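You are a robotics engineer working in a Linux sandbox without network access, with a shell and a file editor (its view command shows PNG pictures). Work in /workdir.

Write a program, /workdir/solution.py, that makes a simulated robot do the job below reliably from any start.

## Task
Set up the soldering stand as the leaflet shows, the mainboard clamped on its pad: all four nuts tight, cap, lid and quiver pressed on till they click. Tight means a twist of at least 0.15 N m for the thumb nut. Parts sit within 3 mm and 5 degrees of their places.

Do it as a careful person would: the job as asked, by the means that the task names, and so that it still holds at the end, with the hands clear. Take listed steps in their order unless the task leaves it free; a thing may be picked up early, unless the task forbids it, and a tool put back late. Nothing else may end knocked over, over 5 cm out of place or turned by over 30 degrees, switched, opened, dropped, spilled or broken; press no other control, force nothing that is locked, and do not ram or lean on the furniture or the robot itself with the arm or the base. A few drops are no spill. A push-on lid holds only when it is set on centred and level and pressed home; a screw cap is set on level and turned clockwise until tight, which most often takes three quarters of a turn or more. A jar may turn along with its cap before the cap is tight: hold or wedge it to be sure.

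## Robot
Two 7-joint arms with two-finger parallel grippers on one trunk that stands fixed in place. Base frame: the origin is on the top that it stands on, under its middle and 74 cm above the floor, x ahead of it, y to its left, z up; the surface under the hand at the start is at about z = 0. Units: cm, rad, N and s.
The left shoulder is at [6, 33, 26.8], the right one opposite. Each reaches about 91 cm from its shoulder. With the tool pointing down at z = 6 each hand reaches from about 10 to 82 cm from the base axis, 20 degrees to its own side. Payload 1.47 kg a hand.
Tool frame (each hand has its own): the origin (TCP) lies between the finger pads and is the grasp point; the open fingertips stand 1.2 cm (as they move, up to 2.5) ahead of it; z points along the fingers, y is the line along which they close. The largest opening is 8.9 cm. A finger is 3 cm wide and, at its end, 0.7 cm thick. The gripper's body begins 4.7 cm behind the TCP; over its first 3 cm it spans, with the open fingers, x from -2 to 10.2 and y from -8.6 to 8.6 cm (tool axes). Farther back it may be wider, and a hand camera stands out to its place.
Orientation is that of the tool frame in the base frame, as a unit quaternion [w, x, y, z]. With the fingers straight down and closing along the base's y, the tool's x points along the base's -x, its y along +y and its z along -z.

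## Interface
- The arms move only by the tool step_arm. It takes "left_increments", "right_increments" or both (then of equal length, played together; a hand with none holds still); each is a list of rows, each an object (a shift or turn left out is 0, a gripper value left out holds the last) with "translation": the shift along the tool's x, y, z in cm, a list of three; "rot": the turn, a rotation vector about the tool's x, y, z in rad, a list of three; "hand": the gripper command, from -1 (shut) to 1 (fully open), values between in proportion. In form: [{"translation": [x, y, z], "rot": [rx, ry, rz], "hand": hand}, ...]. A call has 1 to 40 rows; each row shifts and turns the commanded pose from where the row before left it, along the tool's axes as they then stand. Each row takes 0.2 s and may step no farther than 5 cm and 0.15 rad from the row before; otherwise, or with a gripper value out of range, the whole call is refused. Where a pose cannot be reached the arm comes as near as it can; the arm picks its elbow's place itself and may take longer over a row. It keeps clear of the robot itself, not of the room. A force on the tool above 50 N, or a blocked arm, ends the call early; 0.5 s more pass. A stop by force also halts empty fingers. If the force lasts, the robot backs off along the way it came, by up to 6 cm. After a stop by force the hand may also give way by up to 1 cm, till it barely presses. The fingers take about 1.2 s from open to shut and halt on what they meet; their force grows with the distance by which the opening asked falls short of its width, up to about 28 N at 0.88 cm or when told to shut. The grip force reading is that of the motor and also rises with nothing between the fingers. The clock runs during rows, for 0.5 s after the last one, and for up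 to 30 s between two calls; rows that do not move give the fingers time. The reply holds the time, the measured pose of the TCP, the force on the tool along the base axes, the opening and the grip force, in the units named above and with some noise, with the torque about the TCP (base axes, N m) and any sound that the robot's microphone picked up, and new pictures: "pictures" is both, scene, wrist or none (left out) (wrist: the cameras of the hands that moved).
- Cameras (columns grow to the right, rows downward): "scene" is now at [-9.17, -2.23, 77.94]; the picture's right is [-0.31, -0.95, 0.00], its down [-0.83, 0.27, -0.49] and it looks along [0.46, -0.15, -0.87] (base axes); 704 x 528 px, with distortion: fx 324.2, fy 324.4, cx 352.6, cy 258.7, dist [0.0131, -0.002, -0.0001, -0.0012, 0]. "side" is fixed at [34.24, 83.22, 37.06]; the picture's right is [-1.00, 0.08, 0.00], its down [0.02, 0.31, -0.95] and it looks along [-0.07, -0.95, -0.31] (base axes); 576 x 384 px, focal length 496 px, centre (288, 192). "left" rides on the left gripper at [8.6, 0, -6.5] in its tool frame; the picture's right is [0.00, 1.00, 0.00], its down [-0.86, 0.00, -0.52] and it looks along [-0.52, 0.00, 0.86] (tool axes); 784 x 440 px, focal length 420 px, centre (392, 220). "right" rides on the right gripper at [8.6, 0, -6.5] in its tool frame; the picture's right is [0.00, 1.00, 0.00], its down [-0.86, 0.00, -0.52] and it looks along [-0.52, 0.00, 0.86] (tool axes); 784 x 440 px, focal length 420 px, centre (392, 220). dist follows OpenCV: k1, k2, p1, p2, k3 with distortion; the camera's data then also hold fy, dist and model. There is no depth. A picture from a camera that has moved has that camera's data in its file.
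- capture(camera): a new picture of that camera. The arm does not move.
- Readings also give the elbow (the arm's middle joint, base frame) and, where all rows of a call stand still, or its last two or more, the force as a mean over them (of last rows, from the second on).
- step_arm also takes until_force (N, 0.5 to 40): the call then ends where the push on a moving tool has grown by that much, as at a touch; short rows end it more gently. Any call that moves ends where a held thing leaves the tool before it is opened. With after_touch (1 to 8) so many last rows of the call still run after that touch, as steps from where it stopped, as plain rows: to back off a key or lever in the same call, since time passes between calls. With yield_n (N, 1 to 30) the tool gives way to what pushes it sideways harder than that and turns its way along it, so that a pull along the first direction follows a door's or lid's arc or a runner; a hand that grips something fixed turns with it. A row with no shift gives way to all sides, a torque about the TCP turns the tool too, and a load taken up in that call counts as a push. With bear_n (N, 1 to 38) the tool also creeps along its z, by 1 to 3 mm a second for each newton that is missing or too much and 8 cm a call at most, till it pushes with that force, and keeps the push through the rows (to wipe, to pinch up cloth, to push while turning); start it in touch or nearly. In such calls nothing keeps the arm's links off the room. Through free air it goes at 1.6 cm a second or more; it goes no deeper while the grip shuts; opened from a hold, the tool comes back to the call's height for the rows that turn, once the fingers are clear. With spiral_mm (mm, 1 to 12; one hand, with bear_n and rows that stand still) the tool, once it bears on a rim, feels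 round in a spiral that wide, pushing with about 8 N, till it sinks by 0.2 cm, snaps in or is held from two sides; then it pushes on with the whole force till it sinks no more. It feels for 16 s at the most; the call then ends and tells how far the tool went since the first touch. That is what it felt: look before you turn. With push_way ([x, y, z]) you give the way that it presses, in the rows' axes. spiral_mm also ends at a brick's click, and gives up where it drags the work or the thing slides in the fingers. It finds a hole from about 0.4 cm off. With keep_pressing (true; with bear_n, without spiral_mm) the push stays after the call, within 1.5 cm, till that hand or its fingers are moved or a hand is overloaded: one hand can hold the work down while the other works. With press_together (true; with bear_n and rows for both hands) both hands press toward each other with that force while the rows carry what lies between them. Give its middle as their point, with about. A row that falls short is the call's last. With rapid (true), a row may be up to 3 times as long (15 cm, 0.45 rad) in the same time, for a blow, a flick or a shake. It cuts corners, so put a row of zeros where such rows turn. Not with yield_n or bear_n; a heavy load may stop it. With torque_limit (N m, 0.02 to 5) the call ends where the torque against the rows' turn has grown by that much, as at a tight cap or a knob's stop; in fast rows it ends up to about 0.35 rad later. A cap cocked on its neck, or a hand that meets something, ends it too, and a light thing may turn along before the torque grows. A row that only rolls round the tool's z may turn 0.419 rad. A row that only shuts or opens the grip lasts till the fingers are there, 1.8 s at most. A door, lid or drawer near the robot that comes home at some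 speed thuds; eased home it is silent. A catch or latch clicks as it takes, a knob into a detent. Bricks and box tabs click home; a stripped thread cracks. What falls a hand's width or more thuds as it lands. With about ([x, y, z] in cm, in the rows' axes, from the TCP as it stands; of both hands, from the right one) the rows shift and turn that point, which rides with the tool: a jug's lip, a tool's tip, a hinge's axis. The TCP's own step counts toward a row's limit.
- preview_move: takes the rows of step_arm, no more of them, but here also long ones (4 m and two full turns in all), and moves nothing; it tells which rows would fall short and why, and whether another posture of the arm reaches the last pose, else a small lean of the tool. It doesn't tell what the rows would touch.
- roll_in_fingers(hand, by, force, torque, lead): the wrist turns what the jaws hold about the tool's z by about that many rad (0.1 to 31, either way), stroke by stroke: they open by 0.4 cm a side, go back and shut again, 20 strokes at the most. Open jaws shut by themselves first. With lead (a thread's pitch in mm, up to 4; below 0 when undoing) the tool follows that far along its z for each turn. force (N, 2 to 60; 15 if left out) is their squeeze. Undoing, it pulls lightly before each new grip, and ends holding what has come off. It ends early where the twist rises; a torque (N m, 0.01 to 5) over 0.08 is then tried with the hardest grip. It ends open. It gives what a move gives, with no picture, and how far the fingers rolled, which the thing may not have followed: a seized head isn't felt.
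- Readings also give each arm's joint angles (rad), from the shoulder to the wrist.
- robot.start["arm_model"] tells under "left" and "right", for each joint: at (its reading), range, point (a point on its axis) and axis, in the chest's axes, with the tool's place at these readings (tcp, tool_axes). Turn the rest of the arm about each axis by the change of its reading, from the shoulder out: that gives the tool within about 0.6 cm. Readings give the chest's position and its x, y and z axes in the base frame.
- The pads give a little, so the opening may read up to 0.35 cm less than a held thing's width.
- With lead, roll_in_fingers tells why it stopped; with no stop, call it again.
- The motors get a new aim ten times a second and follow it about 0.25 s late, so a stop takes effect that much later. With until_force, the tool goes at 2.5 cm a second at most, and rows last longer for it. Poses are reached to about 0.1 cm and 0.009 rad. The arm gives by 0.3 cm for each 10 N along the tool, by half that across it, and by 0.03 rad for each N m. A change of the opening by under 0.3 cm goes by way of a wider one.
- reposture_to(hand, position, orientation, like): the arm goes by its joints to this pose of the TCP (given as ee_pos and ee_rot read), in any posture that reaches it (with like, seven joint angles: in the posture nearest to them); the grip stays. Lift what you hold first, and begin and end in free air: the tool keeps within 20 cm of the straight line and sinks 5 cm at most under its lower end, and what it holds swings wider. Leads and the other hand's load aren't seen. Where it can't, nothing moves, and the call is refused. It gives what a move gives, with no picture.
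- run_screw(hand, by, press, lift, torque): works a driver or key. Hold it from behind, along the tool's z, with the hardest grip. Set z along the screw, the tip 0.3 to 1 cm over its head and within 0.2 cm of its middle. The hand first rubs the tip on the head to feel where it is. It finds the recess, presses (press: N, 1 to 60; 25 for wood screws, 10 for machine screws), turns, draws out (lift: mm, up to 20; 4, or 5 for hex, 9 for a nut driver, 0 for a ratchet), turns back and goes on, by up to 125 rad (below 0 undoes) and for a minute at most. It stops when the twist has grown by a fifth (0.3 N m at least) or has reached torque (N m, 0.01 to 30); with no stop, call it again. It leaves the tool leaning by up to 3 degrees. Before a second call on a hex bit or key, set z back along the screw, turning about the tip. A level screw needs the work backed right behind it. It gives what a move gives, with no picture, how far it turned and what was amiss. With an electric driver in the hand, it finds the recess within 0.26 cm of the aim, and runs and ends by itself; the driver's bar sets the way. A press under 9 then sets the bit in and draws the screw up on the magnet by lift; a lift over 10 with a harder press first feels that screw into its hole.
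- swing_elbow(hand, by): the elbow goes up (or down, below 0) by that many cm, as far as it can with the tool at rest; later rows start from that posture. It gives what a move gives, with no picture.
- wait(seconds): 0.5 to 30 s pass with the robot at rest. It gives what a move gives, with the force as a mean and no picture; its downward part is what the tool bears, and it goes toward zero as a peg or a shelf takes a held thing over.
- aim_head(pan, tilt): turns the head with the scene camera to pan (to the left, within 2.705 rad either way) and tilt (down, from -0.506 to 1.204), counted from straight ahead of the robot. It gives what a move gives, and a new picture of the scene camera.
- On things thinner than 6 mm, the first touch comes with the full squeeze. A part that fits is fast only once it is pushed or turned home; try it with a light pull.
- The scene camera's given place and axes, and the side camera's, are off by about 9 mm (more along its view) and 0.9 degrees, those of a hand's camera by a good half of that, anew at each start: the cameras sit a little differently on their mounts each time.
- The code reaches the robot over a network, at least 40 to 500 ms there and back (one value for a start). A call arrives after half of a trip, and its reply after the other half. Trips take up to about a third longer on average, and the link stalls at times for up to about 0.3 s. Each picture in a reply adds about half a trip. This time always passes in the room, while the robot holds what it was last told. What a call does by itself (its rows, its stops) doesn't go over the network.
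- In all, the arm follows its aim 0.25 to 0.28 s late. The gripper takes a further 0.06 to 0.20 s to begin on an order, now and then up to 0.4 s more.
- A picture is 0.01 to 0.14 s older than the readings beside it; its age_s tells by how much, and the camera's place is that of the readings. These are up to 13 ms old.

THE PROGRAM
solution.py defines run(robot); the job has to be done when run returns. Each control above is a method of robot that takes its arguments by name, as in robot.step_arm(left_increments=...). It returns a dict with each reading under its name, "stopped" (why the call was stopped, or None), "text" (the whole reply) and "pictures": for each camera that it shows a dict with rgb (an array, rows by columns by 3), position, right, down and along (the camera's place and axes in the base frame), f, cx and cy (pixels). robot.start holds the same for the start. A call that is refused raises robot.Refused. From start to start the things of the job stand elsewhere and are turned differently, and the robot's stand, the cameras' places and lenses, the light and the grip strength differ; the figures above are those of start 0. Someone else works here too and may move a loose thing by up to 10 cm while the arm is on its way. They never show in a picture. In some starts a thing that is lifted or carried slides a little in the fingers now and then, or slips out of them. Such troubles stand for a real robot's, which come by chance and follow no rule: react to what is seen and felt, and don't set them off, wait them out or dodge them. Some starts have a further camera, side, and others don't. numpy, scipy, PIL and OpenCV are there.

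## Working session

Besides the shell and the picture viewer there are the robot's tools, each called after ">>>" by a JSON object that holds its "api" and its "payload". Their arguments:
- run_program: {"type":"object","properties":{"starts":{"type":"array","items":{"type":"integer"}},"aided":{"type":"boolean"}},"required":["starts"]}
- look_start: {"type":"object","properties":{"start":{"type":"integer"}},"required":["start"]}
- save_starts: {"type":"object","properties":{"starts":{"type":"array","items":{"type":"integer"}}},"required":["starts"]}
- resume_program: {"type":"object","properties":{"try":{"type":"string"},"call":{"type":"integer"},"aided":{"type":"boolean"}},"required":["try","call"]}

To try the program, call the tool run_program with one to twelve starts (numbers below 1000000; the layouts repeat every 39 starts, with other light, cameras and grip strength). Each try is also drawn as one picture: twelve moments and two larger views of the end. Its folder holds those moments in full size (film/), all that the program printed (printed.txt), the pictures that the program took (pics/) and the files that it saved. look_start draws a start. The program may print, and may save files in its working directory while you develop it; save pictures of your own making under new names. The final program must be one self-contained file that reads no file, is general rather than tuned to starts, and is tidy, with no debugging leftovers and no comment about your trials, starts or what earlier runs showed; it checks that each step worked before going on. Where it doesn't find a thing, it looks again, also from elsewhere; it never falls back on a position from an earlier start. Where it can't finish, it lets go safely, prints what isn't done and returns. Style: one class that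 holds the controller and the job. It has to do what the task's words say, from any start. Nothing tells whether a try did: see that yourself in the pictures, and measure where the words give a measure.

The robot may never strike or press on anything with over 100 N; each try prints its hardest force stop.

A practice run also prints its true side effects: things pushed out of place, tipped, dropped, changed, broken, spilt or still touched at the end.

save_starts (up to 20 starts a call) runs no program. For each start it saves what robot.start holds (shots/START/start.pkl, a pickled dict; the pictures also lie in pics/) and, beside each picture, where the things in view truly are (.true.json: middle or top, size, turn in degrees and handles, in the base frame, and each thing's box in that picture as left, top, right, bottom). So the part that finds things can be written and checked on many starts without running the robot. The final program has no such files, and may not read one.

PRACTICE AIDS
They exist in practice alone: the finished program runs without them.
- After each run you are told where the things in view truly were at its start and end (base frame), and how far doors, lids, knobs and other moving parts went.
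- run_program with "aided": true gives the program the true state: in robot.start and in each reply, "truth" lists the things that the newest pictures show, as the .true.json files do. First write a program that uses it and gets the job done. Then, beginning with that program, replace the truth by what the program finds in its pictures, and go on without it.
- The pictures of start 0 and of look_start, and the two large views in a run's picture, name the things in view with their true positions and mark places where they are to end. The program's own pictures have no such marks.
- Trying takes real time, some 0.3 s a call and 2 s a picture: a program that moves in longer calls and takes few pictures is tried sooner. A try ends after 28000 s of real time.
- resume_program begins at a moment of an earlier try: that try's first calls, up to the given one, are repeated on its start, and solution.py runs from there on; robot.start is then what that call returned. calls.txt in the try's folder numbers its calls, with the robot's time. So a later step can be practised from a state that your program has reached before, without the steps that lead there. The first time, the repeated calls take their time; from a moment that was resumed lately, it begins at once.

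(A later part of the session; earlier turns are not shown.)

```bash
cd /workdir; cat src/20_motion.py
```

```text
class SolderingStand:
    """The controller of both arms and the job they do."""

    def __init__(self, robot):
        self.robot = robot
        self.now = robot.start
        self.chains = {arm: self.read_chain(arm) for arm in ARMS}
        for arm in ARMS:
            self.chains[arm].parked = self.balls(arm, np.r_[REST, 0])
        self.room = self.mat = self.base = None
        self.trays = self.racks = NOTHING
        self.offset = {arm: np.zeros(3) for arm in ARMS}
        self.mount = {arm: np.eye(4) for arm in ARMS}
        self.calibrated = set()
        self.tint = {}
        self.things = []
        self.load = {arm: np.zeros((0, 3)) for arm in ARMS}
        self.aim = {}
        self.level, self.skyline = 0.0, 8.5
        self.shunned = []
        self.sounds = []

    # ------------------------------------------------------------ kinematics

    def read_chain(self, arm):
        """Joint axes, tool pose and covering balls of the upright arm."""
        model = self.robot.start["arm_model"][arm]
        moved = frame(self.robot.start["chest position"])
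        points, axes = [], []
        for point, axis, angle in zip(model["point"], model["axis"], model["at"]):
            axis = unit(np.array(axis, float))
            points.append(carry(moved, point))
            axes.append(moved[:3, :3] @ axis)
            moved = moved @ frame(point, -angle * axis) @ frame(-np.array(point))
        tool = frame(model["tcp"], Rotation.from_matrix(np.transpose(model["tool_axes"])).as_rotvec())
        tool = moved @ tool
        balls = {link: np.array(rows, float) + [*points[0], 0] for link, rows in LINK_BALLS.items()}
        balls[7] = np.c_[carry(tool, HAND_BALLS[:, :3]), HAND_BALLS[:, 3]]
        return SimpleNamespace(points=np.array(points), axes=np.array(axes), tool=tool,
                               balls=balls, limits=np.array(model["range"]))

    def links(self, arm, joints):
        """How each link has moved from the upright arm."""
        chain = self.chains[arm]
        moved = [np.eye(4)]
        for point, axis, angle in zip(chain.points, chain.axes, joints):
            step = frame(turn=angle * axis)
            step[:3, 3] = point - step[:3, :3] @ point
            moved.append(moved[-1] @ step)
        return np.array(moved)

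    def tool_at(self, arm, joints):
        return self.links(arm, joints)[7] @ self.chains[arm].tool

    def balls(self, arm, joints):
        moved = self.links(arm, joints)
        return np.vstack([np.c_[carry(moved[link], rows[:, :3]), rows[:, 3]]
                          for link, rows in self.chains[arm].balls.items()])

    def seed(self, arm, pose, swivel):
        """Rough elbow-up joints for a pose."""
        chain = self.chains[arm]
        wrist = carry(pose, (0, 0, -24.7)) - chain.points[0]
        stretch = np.clip(np.hypot(*wrist[:2]) / 60, 0.2, 1.1)
        joints = np.array([np.arctan2(wrist[1], wrist[0]) * chain.axes[0, 2] - swivel, 1.7 * stretch - 1.1,
                           swivel, 3.3 - 1.9 * stretch, 0, 0.9, 0])
        joints[6] = (yaw_of(inverse(self.tool_at(arm, joints)) @ pose)
                     * np.sign(chain.axes[6] @ chain.tool[:3, 2]))
        return joints

    def solve(self, arm, pose, seed):
        """Joints near the seed, and with its third joint, that give a tool pose; or None."""
        chain = self.chains[arm]
        joints = np.array(seed, float)
        free = [0, 1, 3, 4, 5, 6]
        for _ in range(30):
            moved = self.links(arm, joints)
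            tool = moved[7] @ chain.tool
            error = np.r_[pose[:3, 3] - tool[:3, 3], 30 * turn_of(pose @ inverse(tool))]
            if np.abs(error).max() < 0.01:
                joints[[0, 4, 6]] = wrap(joints[[0, 4, 6]])
                inside = (joints > chain.limits[:, 0] + 0.04) & (joints < chain.limits[:, 1] - 0.04)
                return joints if inside.all() and joints[3] < 3.08 else None
            axes = np.einsum("nij,nj->ni", moved[:7, :3, :3], chain.axes)
            points = np.einsum("nij,nj->ni", moved[:7, :3, :3], chain.points) + moved[:7, :3, 3]
            rates = np.c_[np.cross(axes, tool[:3, 3] - points), 30 * axes][free].T
            step = np.linalg.solve(rates.T @ rates + 0.5 * np.eye(6), rates.T @ error)
            joints[free] += step / max(1.0, np.abs(step).max() / 0.5)
        return None

    # -------------------------------------------------------------- clearance

    def room_gap(self, points):
        """Distance of points from the walls and the easels."""
        x, y, z = np.moveaxis(points, -1, 0)
        gap = np.minimum(self.room.back - x, y - self.room.right)
        for front, low, high in self.room.easels:
            ahead = (front + EASEL_SLOPE * z - x) / np.hypot(1, EASEL_SLOPE)
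            outside = np.stack([ahead, np.maximum(low - y, y - high), z - EASEL_HEIGHT])
            gap = np.minimum(gap, np.linalg.norm(np.maximum(outside, 0), axis=0)
                             + np.minimum(outside.max(0), 0))
        return gap

    @staticmethod
    def column_gap(points, columns=COLUMNS):
        gaps = []
        for start, end, radius in columns:
            start, along = np.array(start, float), np.subtract(end, start)
            share = np.clip((points - start) @ along / (along @ along), 0, 1)
            gaps.append(np.linalg.norm(points - start - share[..., None] * along, axis=-1) - radius)
        return np.min(gaps, axis=0)

    def clearance(self, arm, joints, parked=False):
        """Least distance of the arm from the room, the columns and the other arm, as it is or parked."""
        balls = self.balls(arm, joints)
        points, radii = balls[:, :3], balls[:, 3]
        other = self.other(arm)
        theirs = self.chains[other].parked if parked else self.balls(other, self.joints(other))
        gaps = [np.linalg.norm(points[:, None] - theirs[:, :3], axis=2) - theirs[:, 3] - radii[:, None],
                self.column_gap(points[2:]) - radii[2:] - SELF_MARGIN, points[:, 2] - radii + 1.0]
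        if self.room:
            gaps.append(self.room_gap(points) - radii)
        return min(gap.min() for gap in gaps)

    def posture(self, arm, poses):
        """Joints for each of some poses near each other, in the clearest posture; and its clearance."""
        best, gap = None, 0.0
        spans = [np.linalg.norm(carry(pose, (0, 0, -24.7)) - self.chains[arm].points[0]) for pose in poses]
        for swivel in SWIVELS if max(spans) < 75 else ():
            way = [self.seed(arm, poses[0], swivel)]
            for pose in poses:
                way.append(self.solve(arm, pose, way[-1]))
                if way[-1] is None or (len(way) > 2 and np.abs(way[-1] - way[-2]).max() > 2.2):
                    break
            else:
                least = min(self.clearance(arm, joints, parked=True) for joints in way[1:])
                if least > gap + (0 if best is None else 0.7):
                    best, gap = way[1:], least
                if gap > 1.5:
                    break
        return best, gap

    def headroom(self, arm, pose):
        """How far the tool and its load are above the height at which they pass over everything."""
        return pose[2, 3] + (self.load[arm] @ pose[2, :3]).min(initial=-3.0) - self.skyline - 2.5

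    def way_is_free(self, arm, start, end, floor, need):
        """Whether the joints may go straight from start to end, with no less headroom than floor."""
        shares = np.linspace(0, 1, 4 + int(10 * np.abs(end - start).max()))[1:]
        for share in np.r_[shares[::3], shares[1::3], shares[2::3]]:
            joints = start + share * (end - start)
            tool = self.tool_at(arm, joints)
            lowest = min(self.headroom(arm, tool), self.balls(arm, joints)[:, 2].min() - self.skyline - 5.5)
            if lowest < floor or self.clearance(arm, joints) < need:
                return False
            load = carry(tool, self.load[arm])
            if len(load) and min(self.room_gap(load).min(), self.column_gap(load).min()) < need:
                return False
        return True

    def route(self, arm, start, end):
        """Postures to pass on a free way from start to end, or None."""
        floor = min(-2.0, *(self.headroom(arm, self.tool_at(arm, q)) - 1.0 for q in (start, end)))
        need = min(1.0, *(self.clearance(arm, q) - 0.3 for q in (start, end)))
        if self.way_is_free(arm, start, end, floor, need):
            return [end]
        limits = self.chains[arm].limits + [0.08, -0.08]
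        dice = np.random.default_rng(0)
        trees = [[[start]], [[end]]]
        for attempt in range(600):
            grown, facing = trees[attempt % 2], trees[1 - attempt % 2]
            aim = start + dice.random() * (end - start)
            aim = np.clip(aim + dice.normal(size=7) * (0.15 + attempt / 500), *limits.T)
            branch = min(grown, key=lambda way: np.abs(way[-1] - aim).sum())
            if not self.way_is_free(arm, branch[-1], aim, floor, need):
                continue
            grown.append(branch + [aim])
            for twig in (facing[0], min(facing, key=lambda way: np.abs(way[-1] - aim).sum())):
                if self.way_is_free(arm, aim, twig[-1], floor, need):
                    way = grown[-1] + twig[::-1]
                    return self.shortened(arm, way[::-1] if attempt % 2 else way, floor, need)
        return None

    def shortened(self, arm, way, floor, need):
        kept, at = [], 0
        while at < len(way) - 1:
            at = next(k for k in range(len(way) - 1, at, -1)
                      if k == at + 1 or self.way_is_free(arm, way[at], way[k], floor, need))
            kept.append(way[at])
        return kept

    # ----------------------------------------------------------------- moving

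    @staticmethod
    def other(arm):
        return ARMS[1 - ARMS.index(arm)]

    def joints(self, arm):
        return np.array(self.now[arm + "_joint angles"], float)

    def width(self, arm):
        return self.now[arm + "_width"]

    def pose(self, arm):
        """The tool's pose, in the frame in which its camera is placed."""
        w, x, y, z = self.now[arm + "_ee_rot"]
        return frame(self.now[arm + "_ee_pos"] + self.offset[arm],
                     Rotation.from_quat([x, y, z, w]).as_rotvec())

    def order(self, control, **arguments):
        """Call one of the robot's controls; a refusal counts as a stop."""
        try:
            self.now = getattr(self.robot, control)(**arguments)
        except self.robot.Refused as refusal:
            self.now = dict(self.now, stopped=f"refused: {refusal}", pictures={}, heard=None)
        self.sounds += [self.now["heard"]] if self.now.get("heard") else []
        if self.now["stopped"] or "bear_n" in arguments or "torque" in arguments:
            self.aim = {}
        return self.now

    def rows(self, start, end, stride=3.0):
        """Rows that lead the tool straight from one pose to another."""
        change = inverse(start) @ end
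        turn = turn_of(change)
        count = int(max(np.linalg.norm(change[:3, 3]) / stride, np.linalg.norm(turn) / 0.12)) + 1
        return [{"translation": (change[:3, 3] @ frame(turn=turn * i / count)[:3, :3] / count).tolist(),
                 "rot": (turn / count).tolist()} for i in range(count)]

    def play(self, arm, rows, **options):
        for first in range(0, len(rows), 40):
            self.order("step_arm", **{arm + "_increments": rows[first:first + 40]}, **options)
            if self.now["stopped"]:
                break
        return self.now

    def move(self, arm, pose, stride=3.0, **options):
        """A short straight move, counted from the pose that the arm was last told where that is known."""
        start = self.aim.get(arm, self.pose(arm))
        self.aim[arm] = pose
        self.play(arm, self.rows(start, pose, stride), **options)
        if np.linalg.norm((self.pose(arm) - pose)[:3, 3]) > 0.6:
            self.aim = {}
        return self.now

    def overhead(self, arm, pose, more=0.0):
        return shifted(pose, UP * max(0.0, more - self.headroom(arm, pose)))

    def rise(self, arm, more=0.0):
        if self.headroom(arm, self.pose(arm)) < more - 1.0:
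            self.move(arm, self.overhead(arm, self.pose(arm), more))

    def swing(self, arm, joints):
        """Go straight by the joints to a posture, in legs that are nearly straight for the tool."""
        start = self.joints(arm)
        ends = [self.tool_at(arm, q)[:3, 3] for q in (start, (start + joints) / 2, joints)]
        if np.linalg.norm(ends[1] - (ends[0] + ends[2]) / 2) > 12 or ends[1][2] < min(ends[0][2], ends[2][2]) - 3:
            return self.swing(arm, (start + joints) / 2) and self.swing(arm, joints)
        pose = self.tool_at(arm, joints)
        x, y, z, w = Rotation.from_matrix(pose[:3, :3]).as_quat().tolist()
        self.order("reposture_to", hand=arm, position=pose[:3, 3].tolist(),
                   orientation=[w, x, y, z], like=joints.tolist())
        if self.now["stopped"]:
            return False
        self.aim[arm] = shifted(pose, self.offset[arm])
        return np.abs(self.joints(arm) - joints).max() < 0.5

    def assume(self, arm, joints):
        """Go by a free way to a posture, anew from wherever a leg ends otherwise than planned."""
        for _ in range(2):
            way = self.route(arm, self.joints(arm), joints)
            if way and all(self.swing(arm, leg) for leg in way):
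                return True
            if way is None or self.now["stopped"]:
                break
        return False

    def travel(self, arm, *poses, pictures="none"):
        """Bring the tool to the first pose, in a posture that suits all; tells whether it got there."""
        self.park(self.other(arm))
        high = self.overhead(arm, poses[0])
        postures, _ = self.posture(arm, [high, *poses])
        if postures is None:
            return False
        self.rise(arm)
        if not self.assume(arm, postures[0]):
            self.shunned.append((arm, poses[-1]))
            return False
        if high[2, 3] > poses[0][2, 3] + 0.05:
            self.move(arm, poses[0], pictures=pictures)
        return not self.now["stopped"] and np.linalg.norm(self.pose(arm)[:3, 3] - poses[0][:3, 3]) < 1.0

    def parked(self, arm):
        return np.abs(self.joints(arm)[:6] - REST).max() < 0.15

    def park(self, arm):
        """Raise the arm over its own base, where it is in nobody's way."""
        if self.parked(arm):
            return True
        rest = np.r_[REST, np.clip(self.joints(arm)[6], -2.9, 2.9)]
        self.rise(arm)
        if self.assume(arm, rest):
            return True
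        self.rise(arm, 20.0)
        return self.assume(arm, rest) or self.swing(arm, rest)

    def grip(self, arm, width, **options):
        """Bring the fingers to an opening, or shut them on what is between them."""
        return self.play(arm, [{"hand": float(np.clip(2 * width / OPEN - 1, -1, 1))}], **options)

    # ---------------------------------------------------------------- the room

    def measure_room(self):
        """Find the two walls and the easels from where the green mat ends."""
        self.mat = np.zeros(FLOOR.shape[:2], bool)
        for pan in (0.45, -0.45):
            self.mat |= self.mat_in(self.order("aim_head", pan=pan, tilt=1.0)["pictures"]["scene"])
        self.room = self.room_from(self.mat)

    @staticmethod
    def mat_in(picture):
        """Which points of the floor grid the head camera shows as mat."""
        axes = np.array([picture["right"], picture["down"], picture["along"]])
        local = (FLOOR.reshape(-1, 3) - picture["position"]) @ axes.T
        lens = np.array([[picture["f"], 0, picture["cx"]],
                         [0, picture.get("fy", picture["f"]), picture["cy"]], [0, 0, 1.0]])
        local[:, 2] = np.maximum(local[:, 2], 0.3 * np.linalg.norm(local, axis=1))
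        pixels = cv2.projectPoints(local, np.zeros(3), np.zeros(3), lens,
                                   np.array(picture.get("dist", np.zeros(5)), float))[0]
        pixels = pixels.reshape(*FLOOR.shape[:2], 2).astype(np.float32)
        image = cv2.remap(cv2.GaussianBlur(picture["rgb"].astype(np.float32), (0, 0), 0.9),
                          pixels[..., 0], pixels[..., 1], cv2.INTER_LINEAR)
        logs = np.log(image + 2)
        tint = logs[..., [0, 2]] - logs[..., 1:2]
        near = (FLOOR[..., 0] < 50) & (np.abs(FLOOR[..., 1]) < 50) & (image[..., 1] > 10)
        green = near & (tint.sum(-1) < np.percentile(tint[near].sum(-1), 40))
        mat = np.linalg.norm(tint - np.median(tint[green], axis=0), axis=-1) < 0.11
        mat &= np.abs(logs[..., 1] - np.median(logs[green, 1])) < 0.55
        return ndimage.binary_opening(mat, np.ones((4, 4)))

    @staticmethod
    def room_from(mat):
        xs, ys = FLOOR[:, 0, 0], FLOOR[0, :, 1]
        labels, _ = ndimage.label(mat)
        sizes = np.bincount(labels.ravel())
        mat = mat & (sizes[labels] > 400)
        back = xs[np.flatnonzero(mat.sum(1) > 20).max()]
        right = ys[np.flatnonzero(mat.sum(0) > 30).min()]
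        row = np.searchsorted(xs, back - 14)
        covered, _ = ndimage.label(~mat[row - 2:row + 3].any(0) & (ys > right))
        easels = []
        for (span,) in ndimage.find_objects(covered):
            if span.stop - span.start < 40:
                continue
            fronts = [xs[np.flatnonzero(column).max()] for column in mat[:row, span].T if column.any()]
            if not fronts:
                continue
            front = np.percentile(fronts, 60)
            edge = np.searchsorted(xs, front + 2.0)
            sides = np.flatnonzero(~mat[edge:edge + 3, span].any(0)) + span.start
            easels.append((front, ys[sides.min()], ys[sides.max()]))
        return SimpleNamespace(back=back, right=right, easels=easels)
```

```bash
cd /workdir; cat src/30_vision.py
```

```text
    # ---------------------------------------------------------------- pictures

    def view_of(self, arm, picture, width):
        """A hand camera's picture, made ready for fitting."""
        seen = frame(picture["position"], Rotation.from_matrix(
            np.transpose([picture["right"], picture["down"], picture["along"]])).as_rotvec())
        image = cv2.GaussianBlur(picture["rgb"].astype(np.float32), (0, 0), 0.7)
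        tool = seen @ inverse(CAMERA_MOUNT)
        return SimpleNamespace(arm=arm, seen=seen, tool=tool, image=image,
                               colours=self.colours_of(arm, image, picture["f"] / seen[2, 3]),
                               focal=picture["f"], centre=np.array([picture["cx"], picture["cy"]]),
                               fingers=placed(fingers(width, 0.1 if arm in self.calibrated else 0.7), tool))

    def colours_of(self, arm, image, scale):
        """Red, blue, light and glint of each pixel; scale is in pixels to the cm."""
        logs = np.log(cv2.GaussianBlur(image, (0, 0), 0.6) + 1)
        tints, light = logs[..., [0, 2]] - logs[..., 1:2], logs[..., 1].copy()
        coarse, lit = tints[4::8, 4::8], light[4::8, 4::8]
        tint = self.tint.get(arm, np.float32((-0.19, -0.19)))
        for near in (0.12, 0.07, 0.06):
            mat = (np.linalg.norm(coarse - tint, axis=-1) < near) & (lit > 3.5)
            tint = np.median(coarse[mat], axis=0) if mat.sum() > 400 else tint
        self.tint.setdefault(arm, tint)
        usual = np.median(lit[mat]) if mat.sum() > 200 else np.median(lit) - 0.3
        spread = [cv2.GaussianBlur(np.float32(layer), (0, 0), scale / 2) for layer in (mat * (lit - usual), mat)]
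        level = cv2.resize(spread[0] / (spread[1] + 0.03), light.shape[::-1]) + usual
        glint = cv2.morphologyEx(light, cv2.MORPH_TOPHAT, np.ones((int(5 * scale),) * 2))
        return np.float32(np.dstack([tints - tint, light - level, glint]))

    def look(self, arm):
        """The picture that came with the arm's last move, or else a new one."""
        if arm not in (self.now.get("pictures") or {}):
            self.play(arm, [{}], pictures="wrist")
        view = self.view_of(arm, self.now["pictures"][arm], self.width(arm))
        self.offset[arm] = view.tool[:3, 3] - self.now[arm + "_ee_pos"]
        return view

    def camera(self, view):
        return view.seen @ self.mount[view.arm]

    def pixels(self, view, points):
        local = carry(inverse(self.camera(view)), points)
        return view.focal * local[..., :2] / np.maximum(local[..., 2:], 0.5) + view.centre

    def rays(self, view, pixels):
        """The camera's place, and the ways from it through some pixels."""
        camera = self.camera(view)
        local = np.c_[(pixels - view.centre) / view.focal, np.ones(len(pixels))]
        return camera[:3, 3], unit(local @ camera[:3, :3].T)

    @staticmethod
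    def inside(view, pixels, border=3):
        return (np.abs(pixels - view.centre) < view.centre - border).all(-1)

    def visible(self, view, points, solids=NOTHING):
        eye = self.camera(view)[:3, 3]
        hits = ray_hits(joined([solids, view.fingers]), eye, points - eye, 0.012).min(0)
        return (hits > 1) & self.inside(view, self.pixels(view, points))

    @staticmethod
    def sample(image, pixels):
        pixels = pixels.astype(np.float32)
        return cv2.remap(image, pixels[..., 0], pixels[..., 1], cv2.INTER_LINEAR, borderMode=cv2.BORDER_REPLICATE)

    @staticmethod
    def likenesses(colours, paint):
        """How well colours match each shade of a paint, from 0 to 1."""
        red, blue, light, glint = np.moveaxis(colours, -1, 0)
        values = dict(red=red, blue=blue, cool=blue - red, light=light, glint=glint)
        within = [np.min([np.minimum(values[name] - low, high - values[name]) / SOFTNESS[name]
                          for name, (low, high) in ranges.items()], axis=0) for ranges in PAINTS[paint]]
        return np.clip(np.array(within) + 0.5, 0, 1)

    def likeness(self, colours, paint):
        return self.likenesses(colours, paint).max(0)

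    # ------------------------------------------------------------ model fitting

    def outline(self, kind, pose, view, hidden):
        """The model's edge points that show: in its own frame, as pixels, and their ways in the picture."""
        eye = self.camera(view)[:3, 3]
        local = np.concatenate([kind.rims, flanks(kind.solids, carry(inverse(pose), eye), kind.spacing)])
        edges, own = carry_edges(pose, local), placed(kind.solids, pose)
        if hidden is None:
            shows = ray_hits(own, eye, edges[:, 0] - eye, 0.012).min(0) > 1
        else:
            shows = self.visible(view, edges[:, 0], joined([own, hidden]))
        at, ahead, aside = np.moveaxis(self.pixels(view, edges[shows, :1] + edges[shows] * [[0], [0.01], [0.01]]), 1, 0)
        return local[shows, 0], at, unit(ahead - at), aside - at

    def match(self, kind, pose, view, hidden, reach):
        """For the model's visible edge points, the picture's edge within reach (cm) of each."""
        points, at, along, darker = self.outline(kind, pose, view, hidden)
        if len(points) == 0:
            return None
        eye, normal = self.camera(view)[:3, 3], along[:, ::-1] * [-1, 1]
        darker = np.sign((darker * normal).sum(1))
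        scale = view.focal / np.median(np.linalg.norm(carry(pose, points) - eye, axis=1))
        span = max(2.0, max(reach, 0.07) * scale)
        steps = np.arange(-int(2 * span) - 3, int(2 * span) + 4) / 2
        line = at[:, None] + steps[:, None] * normal[:, None]
        profile = sum(self.sample(view.image, line + aside * along[:, None]) for aside in (-1.5, 0, 1.5)) / 3
        change, steps = profile[:, 2:] - profile[:, :-2], steps[1:-1]
        slope = np.linalg.norm(change, axis=2) * (change.sum(2) * darker[:, None] <= 0)
        peaks = (slope[:, 1:-1] >= slope[:, 2:]) & (slope[:, 1:-1] > slope[:, :-2])
        worth = peaks * slope[:, 1:-1] ** 0.7 * np.exp(-(steps[1:-1] / span) ** 2)
        best, rows = worth.argmax(1) + 1, np.arange(len(at))
        before, top, after = (slope[rows, best + k] for k in (-1, 0, 1))
        miss = steps[best] + np.clip(0.25 * (before - after) / np.minimum(before + after - 2 * top, -1e-3), -0.5, 0.5)
        return SimpleNamespace(view=view, points=points, found=at + miss[:, None] * normal, normal=normal,
                               miss=miss, weight=np.clip((top - 1.5) / 9, 0, 1) * (worth.max(1) > 0), span=span,
                               slack=max(1.2, 0.05 * scale))

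    def adjust(self, kind, pose, matches, prior=None, calibrate=False):
        """The pose, and if asked the camera's mount, that best explain the matched edges.

        A prior is a pose to stay near, and the weights of the shifts and turns from it
        along the axes of some frame.
        """
        matches = [match for match in matches if match]
        centre, axes, weights = prior or (pose, np.eye(4), np.ones(6))
        for _ in range(4 if matches else 0):
            middle = carry(pose, kind.middle)
            normal, right = np.diag([3, 3, 3, 9, 9, 9] * 2).astype(float), np.zeros(12)
            for match in matches:
                camera, points = self.camera(match.view), carry(pose, match.points)
                local = carry(inverse(camera), points)
                miss = ((self.pixels(match.view, points) - match.found) * match.normal).sum(1)
                slant = (match.normal * local[:, :2]).sum(1) / local[:, 2]
                rate = np.c_[match.normal, -slant] * match.view.focal / local[:, 2:]
                world = rate @ camera[:3, :3].T
                rates = np.c_[world, np.cross(points - middle, world), -rate, -np.cross(local, rate)]
                trust = match.weight ** 2 / (1 + (miss / max(0.5, match.span / 4)) ** 2)
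                normal += rates.T @ (rates * trust[:, None])
                right -= rates.T @ (miss * trust)
            both = np.kron(np.eye(2), axes[:3, :3])
            stiffness = both @ np.diag(weights) @ both.T
            normal[:6, :6] += stiffness
            right[:6] += stiffness @ np.r_[carry(centre, kind.middle) - middle, turn_of(centre @ inverse(pose))]
            count = 12 if calibrate else 6
            step = np.linalg.solve(normal[:count, :count], right[:count])
            pose = frame(middle + step[:3], step[3:6]) @ shifted(pose, -middle)
            if calibrate:
                arm = matches[0].view.arm
                self.mount[arm] = self.mount[arm] @ frame(step[6:9], step[9:])
        return pose

    def fit(self, kind, pose, views, hidden=NOTHING, reaches=(0.4, 0.2, 0.1), prior=None):
        """Refine a pose on the edges; also gives the share of the model's edges that were met."""
        for reach in reaches:
            moved = self.adjust(kind, pose, [self.match(kind, pose, view, hidden, reach) for view in views], prior)
            pose = moved if kind.fold else moved @ frame(turn=-UP * yaw_of(inverse(pose) @ moved))
        matches = [self.match(kind, pose, view, hidden, 0.0) for view in views]
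        met = [match.weight ** 0.5 / (1 + (match.miss / match.slack) ** 4) for match in matches if match]
        return pose, sum(one.sum() for one in met) / (sum(len(one) for one in met) + 8)

    def refit(self, kind, view, hidden, prior, nudges):
        """The best fit on one picture, begun from the prior's pose with each of some nudges along its axes."""
        expected, axes, _ = prior
        middle, best = carry(expected, kind.middle), (expected, -1.0)
        for *shift, turn in [(0, 0, 0, 0), *nudges]:
            start = frame(middle + axes[:3, :3] @ shift, axes[:3, 2] * turn) @ shifted(expected, -middle)
            pose, met = self.fit(kind, start, [view], hidden, (0.25, 0.15, 0.1, 0.07), prior)
            best = (pose, met) if met > best[1] + 0.03 else best
            if best[1] > 0.68:
                break
        return best

    def window(self, kind, view, spot, hidden):
        """The picture round a spot, in cells: their rays, colours and the ways of their edges."""
        eye, centre = self.camera(view)[:3, 3], self.pixels(view, spot)
        cell = max(0.8, (kind.size + 0.2) * view.focal / np.linalg.norm(spot - eye) / (CELLS - 4))
        steps = np.arange(-CELLS - SLIDE, CELLS + SLIDE + 1) * cell
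        grid = np.stack(np.meshgrid(steps, steps), -1) + centre
        rays = self.rays(view, grid.reshape(-1, 2))[1]
        clear = ray_hits(joined([hidden, view.fingers]), eye, rays).min(0).reshape(grid.shape[:2])
        clear[~self.inside(view, grid, 0)] = 0.0
        free = clear > np.linalg.norm(spot - eye) - 0.5
        image = self.sample(cv2.GaussianBlur(view.image, (0, 0), 0.4 * cell), grid)
        down, across = np.gradient(image, axis=(0, 1))
        ways = np.dstack([(across ** 2 - down ** 2).sum(2), 2 * (across * down).sum(2)])
        ways *= free[..., None] / (np.linalg.norm(ways, axis=2, keepdims=True) + 30 * min(cell, 3))
        colours = self.sample(view.colours, grid)
        like = np.dstack([self.likeness(colours, paint) for paint in kind.paints])
        layers = np.dstack([cv2.GaussianBlur(ways, (0, 0), 0.7), like * free[..., None]])
        return SimpleNamespace(view=view, eye=eye, centre=centre, cell=cell, clear=clear, like=like,
                               rays=rays.reshape(*clear.shape, 3), layers=np.float32(layers))

    @staticmethod
    def render(kind, pose, eye, rays):
        """For a grid of rays: where the model is met, which paints show, and the ring round them."""
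        hits = ray_hits(placed(kind.solids, pose), eye, rays.reshape(-1, 3)).reshape(-1, *rays.shape[:2])
        depth, paint = hits.min(0), kind.solids["paint"][hits.argmin(0)]
        painted = np.dstack([np.isfinite(depth) & (paint == one) for one in kind.paints])
        ring = (cv2.dilate(np.uint8(painted.any(2)), np.ones((7, 7))) > 0) & np.isinf(depth)
        return depth, painted, ring

    def overlap(self, kind, pose, windows):
        """How well the model's paint and that of the pictures cover each other."""
        common, either = 0.0, 8.0
        for window in windows:
            depth, painted, ring = self.render(kind, pose, window.eye, window.rays)
            painted &= (depth < window.clear + 0.3)[..., None]
            common += window.like[painted].sum()
            either += painted.sum() + window.like[ring & np.isinf(window.clear), 0].sum()
        return common / either

    def slide(self, kind, pose, window):
        """How well the model agrees with a window at each small shift across it."""
        _, painted, ring = self.render(kind, pose, window.eye, window.rays[SLIDE:-SLIDE, SLIDE:-SLIDE])
        pattern = np.zeros((*ring.shape, 2 + len(kind.paints)), np.float32)
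        pattern[..., 2:] = 0.7 * painted / (painted.sum() + 5)
        pattern[..., 2] -= 0.5 * ring / (ring.sum() + 5)
        _, at, along, _ = self.outline(kind, pose, window.view, None)
        u, v = np.clip(np.round((at - window.centre) / window.cell).astype(int) + CELLS, 0, 2 * CELLS).T
        ways = np.c_[along[:, 1] ** 2 - along[:, 0] ** 2, -2 * along[:, 0] * along[:, 1]]
        np.add.at(pattern[..., :2], (v, u), ways / (len(ways) + 5))
        return cv2.matchTemplate(window.layers, pattern, cv2.TM_CCORR)

    def guesses(self, kind, windows, spot, count):
        """The most likely ways for a thing to rest near a spot."""
        side = np.arange(-SLIDE + 2, SLIDE - 1) * (kind.size + 0.2) / (CELLS - 4)
        levels = np.unique([0, 0.25, 0.5, 0.75, 1.0, kind.lies] if kind.lies else [0.0])
        shifts = np.stack(np.meshgrid(side, side, levels - kind.lies), -1).reshape(-1, 3)
        cells = [(self.pixels(one.view, spot + shifts) - one.centre) / one.cell + SLIDE for one in windows]
        unlikely = 0.04 * np.abs(shifts[:, 2])
        ranked = []
        for rest in kind.rests:
            pose = shifted(rest, (*(spot - carry(rest, kind.middle))[:2], kind.lies))
            agreement = np.mean([self.sample(self.slide(kind, pose, window), at[None])[0]
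                                 for window, at in zip(windows, cells)], axis=0) - unlikely
            ranked.append((agreement.max() - 0.05 * min(tilt_of(pose), 1.5), shifted(pose, shifts[agreement.argmax()])))
        kept = []
        for _, pose in sorted(ranked, key=lambda entry: -entry[0]):
            if len(kept) < count and all(np.linalg.norm(turn_of(pose @ inverse(other))) > 0.3 for other in kept):
                kept.append(pose)
        return kept

    def judge(self, kind, guess, windows, hidden):
        """Fit a guess to the windows' pictures; gives the pose and a score from 0 to 1."""
        prior = guess, np.eye(4), np.array([0, 0, 20, 30 * kind.size ** 2, 30 * kind.size ** 2, 0])
        pose, met = self.fit(kind, guess, [window.view for window in windows], hidden,
                             (max(0.3, kind.size / 12), 0.3, 0.15, 0.1), prior)
        hull = carry(pose, kind.hull)
        lowest = hull[:, 2].min() - self.level
        afloat = max(0.0, -0.3 - lowest, min(lowest - max(kind.lies, 1.0), distance_to(hidden, hull[::3]).min()) - 0.4)
        afloat += 5 * max(0.0, 0.3 - distance_to(hidden, carry(pose, kind.middle))) * (kind not in TRAYS)
        return pose, (met + self.overlap(kind, pose, windows)) / 2 - 0.2 * afloat - 0.03 * min(tilt_of(pose), 1.5)

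    def windows(self, kind, views, spot, hidden):
        """Windows on a spot in the few views that show it best."""
        around = spot + 0.5 * kind.size * np.array([(0, 0, 0), (1, 0, 0), (-1, 0, 0), (0, 1, 0), (0, -1, 0)])
        shares = [self.visible(view, around, NOTHING).mean() for view in views]
        views = [views[k] for k in np.argsort(shares)[::-1] if shares[k] >= max(0.3, max(shares) - 0.3)]
        views = [view for view in views if view.arm == views[0].arm or len(self.calibrated) == 2]
        return [self.window(kind, view, spot, hidden) for view in views[:3]]

    def identify(self, kind, views, spot, hidden, tries=3, known=()):
        """The pose in which a thing of this kind fits best near a spot, and its score."""
        windows = self.windows(kind, views, spot, hidden)
        if not windows:
            return frame(spot), 0.0
        guesses = [*known, *self.guesses(kind, windows, spot, tries)]
        return max((self.judge(kind, guess, windows, hidden) for guess in guesses), key=lambda result: result[1])

    def masks(self, view, paint):
        """The pixels of each shade of a paint, and those of all its shades together."""
        masks = list(np.uint8(self.likenesses(view.colours, paint) > 0.5))
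        return masks + [np.max(masks, axis=0)] * (len(masks) > 1)

    def spots(self, kind, views, hidden):
        """Places where the views show a patch of about the kind's colour and size."""
        level = kind.lies + carry(kind.rests[0], kind.middle)[2]
        found = []
        for view, mask in [(view, mask) for view in views for mask in self.masks(view, kind.paints[0])]:
            for one in joined([view.fingers, hidden]):
                outline = self.pixels(view, rims(one[None], 9.0, every=True)[:, 0])
                cv2.fillConvexPoly(mask, cv2.convexHull(np.int32(outline)), 0)
            scale = view.focal / np.linalg.norm(self.camera(view)[2, 3] - level)
            mask = cv2.morphologyEx(mask, cv2.MORPH_CLOSE, np.ones((3, 3)))
            mask = cv2.morphologyEx(mask, cv2.MORPH_OPEN, np.ones((max(2, int(scale * min(0.4, kind.area / 40))),) * 2))
            for contour in cv2.findContours(mask, cv2.RETR_EXTERNAL, cv2.CHAIN_APPROX_SIMPLE)[0]:
                if cv2.contourArea(contour) < 8:
                    continue
                eye, rays = self.rays(view, cv2.convexHull(contour)[:, 0])
                if rays[:, 2].max() > -0.2:
                    continue
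                patch = cv2.moments(np.float32(eye + rays * (level - eye[2]) / rays[:, 2:])[:, :2].copy())
                ratio = patch["m00"] / kind.area
                if 0.2 < ratio < 5.0:
                    spot = np.array([patch["m10"] / patch["m00"], patch["m01"] / patch["m00"], level])
                    if self.on_bench(spot, eye):
                        found.append((abs(np.log(ratio)), spot))
        kept = []
        for _, spot in sorted(found, key=lambda entry: entry[0]):
            if all(np.linalg.norm(spot - other) > max(1.2, 0.4 * np.sqrt(kind.area)) for other in kept):
                kept.append(spot)
        return kept

    def on_bench(self, spot, eye):
        """Whether a spot seen from the eye is at this workplace, and no part of the room or the robot."""
        sight = spot + np.linspace(0, 1, 25)[:, None] * (eye - spot)
        return (self.room_gap(sight).min() > 1.0 and self.column_gap(sight).min() > 0.8
                and spot[0] > -2 and spot[1] < self.room.right + BENCH_WIDTH)

    def find(self, kind, views, hidden, count):
        """The best few things of a kind in the views."""
        results = [self.identify(kind, views, spot, hidden) for spot in self.spots(kind, views, hidden)[:count + 10]]
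        things = []
        for pose, score in sorted(results, key=lambda result: -result[1]):
            self.note("   ", kind.name, pose[:3, 3].round(1), round(np.degrees(tilt_of(pose))), round(score, 2))
            thing = SimpleNamespace(kind=kind, pose=pose, score=score, seat=None, misses=0)
            apart = all(np.linalg.norm(self.middle(thing) - self.middle(other)) > (13 if kind in TRAYS else 1.1)
                        for other in things)
            if score > LIKELY and apart and self.room_gap(carry(pose, kind.hull)).min() > -1.5:
                things.append(thing)
        return things[:count]

    @staticmethod
    def middle(thing):
        return carry(thing.pose, thing.kind.middle)

    @staticmethod
    def solids_of(things):
        return joined(placed(thing.kind.solids, thing.pose) for thing in things)
```

```bash
cd /workdir; cat src/40_survey.py src/50_plan.py
```

```text
    # ------------------------------------------------------------ looking round

    def obstacles(self, but=None, near=None):
        """Solids of all that stands on the bench, or of that near a point."""
        solids = joined([self.trays, self.racks, self.others(but)])
        if near is None:
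            return solids
        size = np.hypot(np.linalg.norm(solids["half"], axis=1), solids["height"])
        return solids[np.linalg.norm(solids["pose"][:, :2, 3] - near[:2], axis=1) < size + 17]

    def hand_gap(self, poses, width, solids):
        """For each tool pose, the least distance of the hand from the bench and from some solids."""
        poses = np.reshape(poses, (-1, 4, 4))
        points = hand_points(width) @ poses[:, :3, :3].transpose(0, 2, 1) + poses[:, None, :3, 3]
        return np.minimum(distance_to(solids, points), points[..., 2] - self.level).min(1)

    def setbacks(self, arm, poses):
        """For each tool pose, how often one much like it has not worked out."""
        counts = np.zeros(len(poses))
        for pose in (pose for whose, pose in self.shunned if whose == arm):
            counts += ((np.linalg.norm(poses[:, :3, 3] - pose[:3, 3], axis=1) < 3.0)
                       & (np.linalg.norm(poses[:, :3, :3] - pose[:3, :3], axis=(1, 2)) < 0.6))
        return counts

    def arms_for(self, point):
        """Both arms, first the one to which a point lies handier."""
        return sorted(ARMS, key=lambda arm: 7 * self.parked(arm)
                      + abs(np.linalg.norm(point[:2] - self.chains[arm].points[0, :2]) - 40))

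    @staticmethod
    def aimed(point, yaw, lean, distance):
        """The tool pose whose camera looks at a point from a distance."""
        pose = hand_down((0, 0, 0), yaw, lean)
        return shifted(pose, point - carry(pose @ CAMERA_MOUNT, (0, -0.06 * distance, distance)))

    def vantages(self, arm, point, distance, count, apart, leans=(0.0, 0.5, 0.9, -0.25), but=None):
        """Some poses that the arm can take to see a point from ways well apart."""
        outward = np.arctan2(*(point - self.chains[arm].points[0])[1::-1])
        solids, chosen = self.obstacles(but, point), []
        for lean, more in [(lean, more) for more in (0, 6, 14) for lean in leans]:
            for turn in (1.9, 4.4, 3.14, 0.9, 5.4, 2.5, 3.8, 1.4, 4.9, 0.4, 5.9):
                pose = self.aimed(point, outward + turn + np.pi, lean, distance + more)
                eye = (pose @ CAMERA_MOUNT)[:3, 3]
                if (all(apart(pose @ CAMERA_MOUNT, other @ CAMERA_MOUNT) for other in chosen)
                        and not self.setbacks(arm, pose[None])[0]
                        and self.on_bench(point + UP, eye) and ray_hits(solids, eye, point[None] + UP - eye).min(initial=9) > 0.9
                        and self.hand_gap([pose, self.overhead(arm, pose)], OPEN, self.obstacles(near=point)).min() > 2.0
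                        and self.posture(arm, [self.overhead(arm, pose), pose])[1] > 0.8):
                    chosen.append(pose)
                    if len(chosen) == count:
                        return chosen
        return chosen

    def views_from(self, arm, poses):
        if poses and self.width(arm) < OPEN - 0.5 and not len(self.load[arm]):
            self.rise(arm)
            self.grip(arm, OPEN)
        return [self.look(arm) for pose in poses if self.travel(arm, pose, pictures="wrist")]

    def views_on(self, point, but=None, distance=21.0):
        """Two close views of a point, or as many as can be had."""
        def apart(one, other):
            return one[:3, 2] @ other[:3, 2] < 0.82

        views = []
        for arm in self.arms_for(point):
            poses = self.vantages(arm, point, distance, 2, apart, but=but)
            views += self.views_from(arm, poses[:2 - len(views)])
            if len(views) == 2:
                break
        return views

    def sweep(self, aside=0.0):
        """Pictures straight down from high up, along the whole workplace."""
        views = []
        for y in self.room.right + np.linspace(18, BENCH_WIDTH - 4, 7):
            point = np.array([self.room.back - 41 + aside, y, 0.0])
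            for arm in self.arms_for(point) if abs(y) > 15 else [ARMS[int(y < 0)], ARMS[int(y >= 0)]]:
                got = self.views_from(arm, [self.aimed(point, np.pi / 2, CAMERA_LEAN, 46.0)])
                views += got
                if got:
                    break
        return views

    def map_mat(self, views):
        """Let the hand cameras' view of the mat, and so of the room, replace the head's."""
        seen, mat = np.zeros((2, *self.mat.shape), bool)
        for view in views:
            shows = self.visible(view, FLOOR.reshape(-1, 3)).reshape(mat.shape)
            seen |= shows
            mat |= shows & (self.likeness(self.sample(view.colours, self.pixels(view, FLOOR)), "mat") > 0.5)
        self.mat = np.where(seen, ndimage.binary_opening(mat, np.ones((3, 3))), self.mat)
        self.room = self.room_from(self.mat)

    def calibrate(self, arm):
        """Find how a hand's camera sits on its mount, from pictures of the base taken at many angles."""
        def apart(one, other):
            return np.linalg.norm(turn_of(one @ inverse(other))) > 0.85

        middle = self.middle(self.base)
        poses = self.vantages(arm, middle, 23.0, 4, apart, leans=(0.0, 0.3))
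        poses += self.vantages(arm, middle, 25.0, 6 - len(poses), apart, leans=(1.0, 0.7))
        outward = np.arctan2(*(middle - self.chains[arm].points[0])[1::-1])
        poses.sort(key=lambda pose: (np.arctan2(pose[1, 0], pose[0, 0]) - outward + np.pi) % (2 * np.pi))
        return self.solve_mount(self.views_from(arm, poses))

    def solve_mount(self, views):
        pose, loose = self.base.pose, (self.base.pose, np.eye(4), np.array([0, 0, 10, 2e4, 2e4, 0]))
        fits = [self.fit(BASE, pose, [view], reaches=(1.8, 1.4, 1.0, 0.6, 0.4, 0.2, 0.1), prior=loose) for view in views]
        matches = [self.match(BASE, own, view, NOTHING, 0.1) for view, (own, met) in zip(views, fits) if met > 0.45]
        self.note("calibration", [round(met, 2) for _, met in fits])
        if len(matches) < 3:
            return False
        for span in (60.0, 12.0, 4.0):
            for match in matches:
                match.span = span
            pose = self.adjust(BASE, pose, matches, calibrate=True)
        for reach in (0.3, 0.15, 0.1):
            pose = self.adjust(BASE, pose, [self.match(BASE, pose, view, NOTHING, reach) for view in views], calibrate=True)
        met = self.fit(BASE, pose, views, reaches=())[1]
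        self.note(views[0].arm, "mount", self.mount[views[0].arm][:3, 3].round(2), turn_of(self.mount[views[0].arm]).round(4),
                  "base", pose[:3, 3].round(3), turn_of(pose).round(4), round(met, 2))
        if met > 0.5:
            self.level = (pose[2, 3] + self.level * len(self.calibrated)) / (1 + len(self.calibrated))
            self.base.pose = laid_flat(pose, self.level)
            self.calibrated.add(views[0].arm)
        return met > 0.5

    def take_stock(self, views):
        """Find the trays and the parts in the views of a sweep."""
        for kind in KINDS[1:]:
            hidden = self.solids_of(self.things)
            for thing in self.find(kind, views, hidden, kind.count):
                if kind in TRAYS:
                    fits = [(*self.identify(tray, views, self.middle(thing), hidden), tray) for tray in TRAYS]
                    pose, _, tray = max(fits, key=lambda fit: fit[1])
                    self.trays = joined([self.trays, placed(tray.solids, laid_flat(pose, self.level))])
                else:
                    self.things.append(thing)
                    if thing.score > SURE and carry(thing.pose, kind.hull)[:, 2].min() > kind.lies - 0.4:
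                        self.racks = joined([self.racks, placed(kind.rack, thing.pose)])

    def level_under(self, point):
        """The height of the mat or the tray under a point."""
        return TRAY_TOP if distance_to(self.trays, np.r_[point[:2], self.level + TRAY_TOP / 2]) < 0 else 0.0

    def settled(self, kind, pose):
        """A fitted pose, laid flat where it is nearly so, and turned to show its tilt about its own y."""
        if kind.reversible and pose[2, 2] < 0:
            pose = pose @ kind.same[len(kind.same) // 2]
        lowest = kind.hull[:, 2].min()
        for level in [self.level_under(pose[:3, 3])] + [kind.lies] * bool(len(kind.rack)):
            if kind.size * tilt_of(pose) < 0.22 and abs(pose[2, 3] + lowest - level - self.level) < 0.25:
                return laid_flat(pose, self.level + level - lowest)
        return pose if kind.fold else pose @ frame(turn=UP * np.arctan2(pose[2, 1], pose[2, 0]))

    def others(self, thing):
        return self.solids_of(other for other in self.things if other is not thing)

    def forget(self, thing):
        self.things = [other for other in self.things if other is not thing]

    def relocate(self, thing, pose):
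        """Note a thing's new pose; the base takes along what is seated on it."""
        for other in self.things if thing is self.base else ():
            if other.seat:
                other.pose = pose @ inverse(thing.pose) @ other.pose
        thing.pose = pose

    def locate(self, thing):
        """Look closely at where a thing should be, and round about; tells whether it was found."""
        kind, pose = thing.kind, thing.pose
        hidden = NOTHING if thing is self.base else self.others(thing)
        for _ in range(2):
            middle = carry(pose, kind.middle)
            views = self.views_on(middle, thing, max(21.0, 2.2 * kind.size))
            pose, thing.score = self.identify(kind, views, middle, hidden, tries=5, known=[pose])
            self.note("locate", kind.name, pose[:3, 3].round(2), round(np.degrees(tilt_of(pose))), round(thing.score, 2))
            if thing.score > SURE:
                self.relocate(thing, self.settled(kind, pose))
                return True
            nearby = self.find(kind, views, hidden, 1)
            if not nearby or nearby[0].score < SURE - 0.1:
                break
            pose = nearby[0].pose
        return False

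    def find_base(self):
        """Look for the base where it was, or else all over the workplace."""
        if self.locate(self.base):
            return True
        for aside in SWEEPS:
            for found in self.find(BASE, self.sweep(aside), NOTHING, 1):
                self.relocate(self.base, found.pose)
                if self.locate(self.base):
                    return True
        return False

    def seek(self, kind):
        """A loose thing of a kind, looked at closely; None if several sweeps show none."""
        for aside in (None, *SWEEPS):
            if aside is None:
                guesses = [thing for thing in self.things if thing.kind is kind and thing.seat is None]
            else:
                sure = self.solids_of(thing for thing in self.things if thing.seat or thing.score > SURE + 0.1)
                guesses = self.find(kind, self.sweep(aside), sure, 4)
            for thing in sorted(guesses, key=lambda thing: 0.2 * thing.misses - thing.score):
                self.forget(thing)
                if self.locate(thing):
                    self.things.append(thing)
                    return thing
        return None

    # --------------------------------------------------------- planning grasps

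    @staticmethod
    def holds(kind, any_way):
        """Ways to hold a part, best first: their cost, the grip's width and the tool's pose in the part's frame."""
        found = []
        for rank, grip in enumerate(kind.grips):
            leans, offsets, reaches = grip.leans, grip.offsets, grip.reaches
            if any_way:
                leans, offsets = range(-180, 180, 10), (0.0, 0.7, -0.7, 1.1, -1.1)
                reaches = sorted({*reaches, 0.4, 0.7} - {0.0}, reverse=True)
            for lean, offset, reach in product(leans, offsets, reaches):
                hold = (hand_down(UP * grip.height, grip.spin, np.radians(lean))
                        @ frame((-offset, 0, reach - fingertip(grip.width))))
                cost = 0.4 * abs(offset) + 1.5 * (reaches[0] - reach) + 0.15 * rank
                found.append((cost + (0 if any_way else 0.15 * leans.index(lean)), grip.width, hold))
        return sorted(found, key=lambda entry: entry[0])

    def pose_costs(self, poses, widths, solids, need=0.07):
        """What speaks against each tool pose: its slant and a lack of room for the hand; inf if there is none."""
        costs = np.full(len(poses), np.inf)
        slant = np.arccos(np.clip(-poses[:, 2, 2], -1, 1))
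        fair = np.flatnonzero((slant < 1.33) & (np.abs(poses[:, 2, 1]) < 0.55) & (poses[:, 2, 0] > -0.6))
        for width, above in [*product(widths, [0.0]), *product([max(widths)], (2.0, HOVER))]:
            if len(fair):
                fair = fair[self.hand_gap(frame(above * UP) @ poses[fair], width, solids) > need]
        if len(fair):
            room = self.hand_gap(frame(0.3 * UP) @ poses[fair], max(widths), solids)
            costs[fair] = 1.5 * slant[fair] + 2 * np.abs(poses[fair, 2, 1]) + 4 * np.maximum(0, 0.4 - room)
        return costs

    def handiest(self, arm, poses, costs, lift, known):
        """The cheapest of some tool poses that the arm can take, coming from lift off it: its cost and index."""
        outward = poses[:, :2, 3] - self.chains[arm].points[0, :2]
        costs = (costs + 3 * self.setbacks(arm, poses) + 0.15 * (1 - (poses[:, :2, 0] * unit(outward)).sum(1))
                 + 0.04 * np.maximum(0, np.linalg.norm(outward, axis=1) - 52))
        best = np.inf, None
        for k in np.argsort(costs):
            if costs[k] >= best[0]:
                break
            key = (arm, *np.round(poses[k, :3, 3] / 2.5), *np.round(poses[k, :3, :3].ravel() * 12))
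            if key not in known:
                hover = shifted(poses[k], lift)
                known[key] = self.posture(arm, [self.overhead(arm, hover), hover, poses[k]])[1]
            if known[key] > 0.6:
                best = min(best, (costs[k] + 0.4 * max(0.0, 1.5 - known[key]), k))
        return best

    def plan(self, thing, seat, goals, arms, any_way=False):
        """The best way to take a thing with one hand and put it down, or None.

        goals gives the poses it may end in, and their costs, for a way to hold it.
        """
        kind, best, known = thing.kind, None, {}
        starts = thing.pose @ kind.same
        here = self.obstacles(thing, self.middle(thing))
        lift = UP * HOVER if seat is None else self.seat_pose(seat)[:3, 2] * (seat.entry + 1.5)
        for cost, width, hold in self.holds(kind, any_way):
            if best and cost >= best.cost - 0.3:
                break
            picks = starts @ hold
            openings = [(self.pose_costs(picks, (width, width + play), here) + 0.5 * (1.4 - play), width + play)
                        for play in (1.4, 0.7)]
            pick_costs = np.min([costs for costs, _ in openings], axis=0)
            if cost + pick_costs.min() >= (best.cost if best else np.inf):
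                continue
            ends, put_costs = goals(hold)
            puts = ends @ hold
            put_costs = put_costs + self.pose_costs(frame(UP * (seat.drop if seat else 0.2)) @ puts,
                                                    (width, width + 0.8), self.obstacles(thing, ends[0, :3, 3]))
            for rank, arm in enumerate(arms):
                least = cost + 0.1 * rank
                if least + pick_costs.min() + put_costs.min() >= (best.cost if best else np.inf):
                    continue
                pick_cost, i = self.handiest(arm, picks, pick_costs, UP * HOVER, known)
                put_cost, j = (np.inf, None) if i is None else self.handiest(arm, puts, put_costs, lift, known)
                if least + pick_cost + put_cost < (best.cost if best else np.inf):
                    best = SimpleNamespace(cost=least + pick_cost + put_cost, arm=arm, seat=seat, width=width,
                                           opening=min(openings, key=lambda entry: entry[0][i])[1],
                                           start=starts[i], hold=hold, end=ends[j])
        return best

    def seat_pose(self, seat):
        return self.base.pose @ seat.pose

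    def plan_direct(self, thing, seat):
        ends = self.seat_pose(seat) @ spins(thing.kind.fold or 24)
        arms = [arm for arm in self.arms_for(self.middle(thing)) if arm in self.calibrated]
        return self.plan(thing, seat, lambda hold: (ends, 0.0), arms)

    def replan_end(self, thing, plan):
        """Choose anew how a held part is turned in its seat; tells whether the arm can bring it there."""
        seat = plan.seat
        ends = self.seat_pose(seat) @ spins(thing.kind.fold or 24)
        puts = ends @ plan.hold
        costs = self.pose_costs(frame(UP * seat.drop) @ puts, (plan.width,), self.obstacles(thing, ends[0, :3, 3]), -0.15)
        _, best = self.handiest(plan.arm, puts, costs, ends[0, :3, 2] * (seat.entry + 1.5), {})
        plan.end = plan.end if best is None else ends[best]
        return best is not None

    def free_spots(self, thing, seat):
        """Bare places on the mat from which the seat is easy to reach, best first."""
        room = np.minimum(ndimage.distance_transform_edt(self.mat) * 0.5,
                          distance_to(self.obstacles(thing), FLOOR))[::2, ::2].ravel()
        spots = FLOOR[::2, ::2].reshape(-1, 3)
        shoulder = self.chains[self.arms_for(self.seat_pose(seat)[:3, 3])[0]].points[0]
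        nearest = self.chains[self.arms_for(self.middle(thing))[0]].points[0]
        costs = sum(np.maximum(0, np.abs(np.linalg.norm(spots[:, :2] - at[:2], axis=1) - 44) - 8) for at in (shoulder, nearest))
        costs += 4 * np.maximum(0, thing.kind.size + 5.5 - room) + 0.05 * np.linalg.norm(spots - self.middle(thing), axis=1)
        costs += 3 * np.maximum(0, 16 - np.minimum(self.room_gap(spots), self.column_gap(spots)))
        kept = []
        for k in np.argsort(costs)[:1500]:
            if room[k] > thing.kind.size + 1.2 and all(np.linalg.norm(spots[k] - spot) > 7 for spot in kept):
                kept.append(spots[k])
        return kept[:4]

    def plan_detour(self, thing, seat):
        """A way to stand a thing on the bare mat; one that is upside down may be laid on its side first."""
        kind = thing.kind
        tilts = [(tilt, abs(tilt) / 12) for tilt in (0, 10, -10, 20, -20) + (30, -30) * (kind is SPACER)]
        if kind is IRON or tilt_of(thing.pose) > 2.0:
            tilts = [(90, 0.0), (-90, 0.0)]

        def goals(spot, hold):
            rests = [frame(turn=np.radians(tilt) * hold[:3, 1]) for tilt, _ in tilts]
            rests = [shifted(rest, -np.r_[carry(rest, kind.middle)[:2], carry(rest, kind.hull)[:, 2].min()]) for rest in rests]
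            return (np.concatenate([frame(spot + self.level * UP) @ spins(12) @ rest for rest in rests]),
                    np.repeat([cost for _, cost in tilts], 12))

        arms = [arm for arm in self.arms_for(self.middle(thing)) if arm in self.calibrated]
        for spot in self.free_spots(thing, seat):
            plan = self.plan(thing, None, lambda hold: goals(spot, hold), arms, any_way=True)
            if plan:
                return plan
        return None
```

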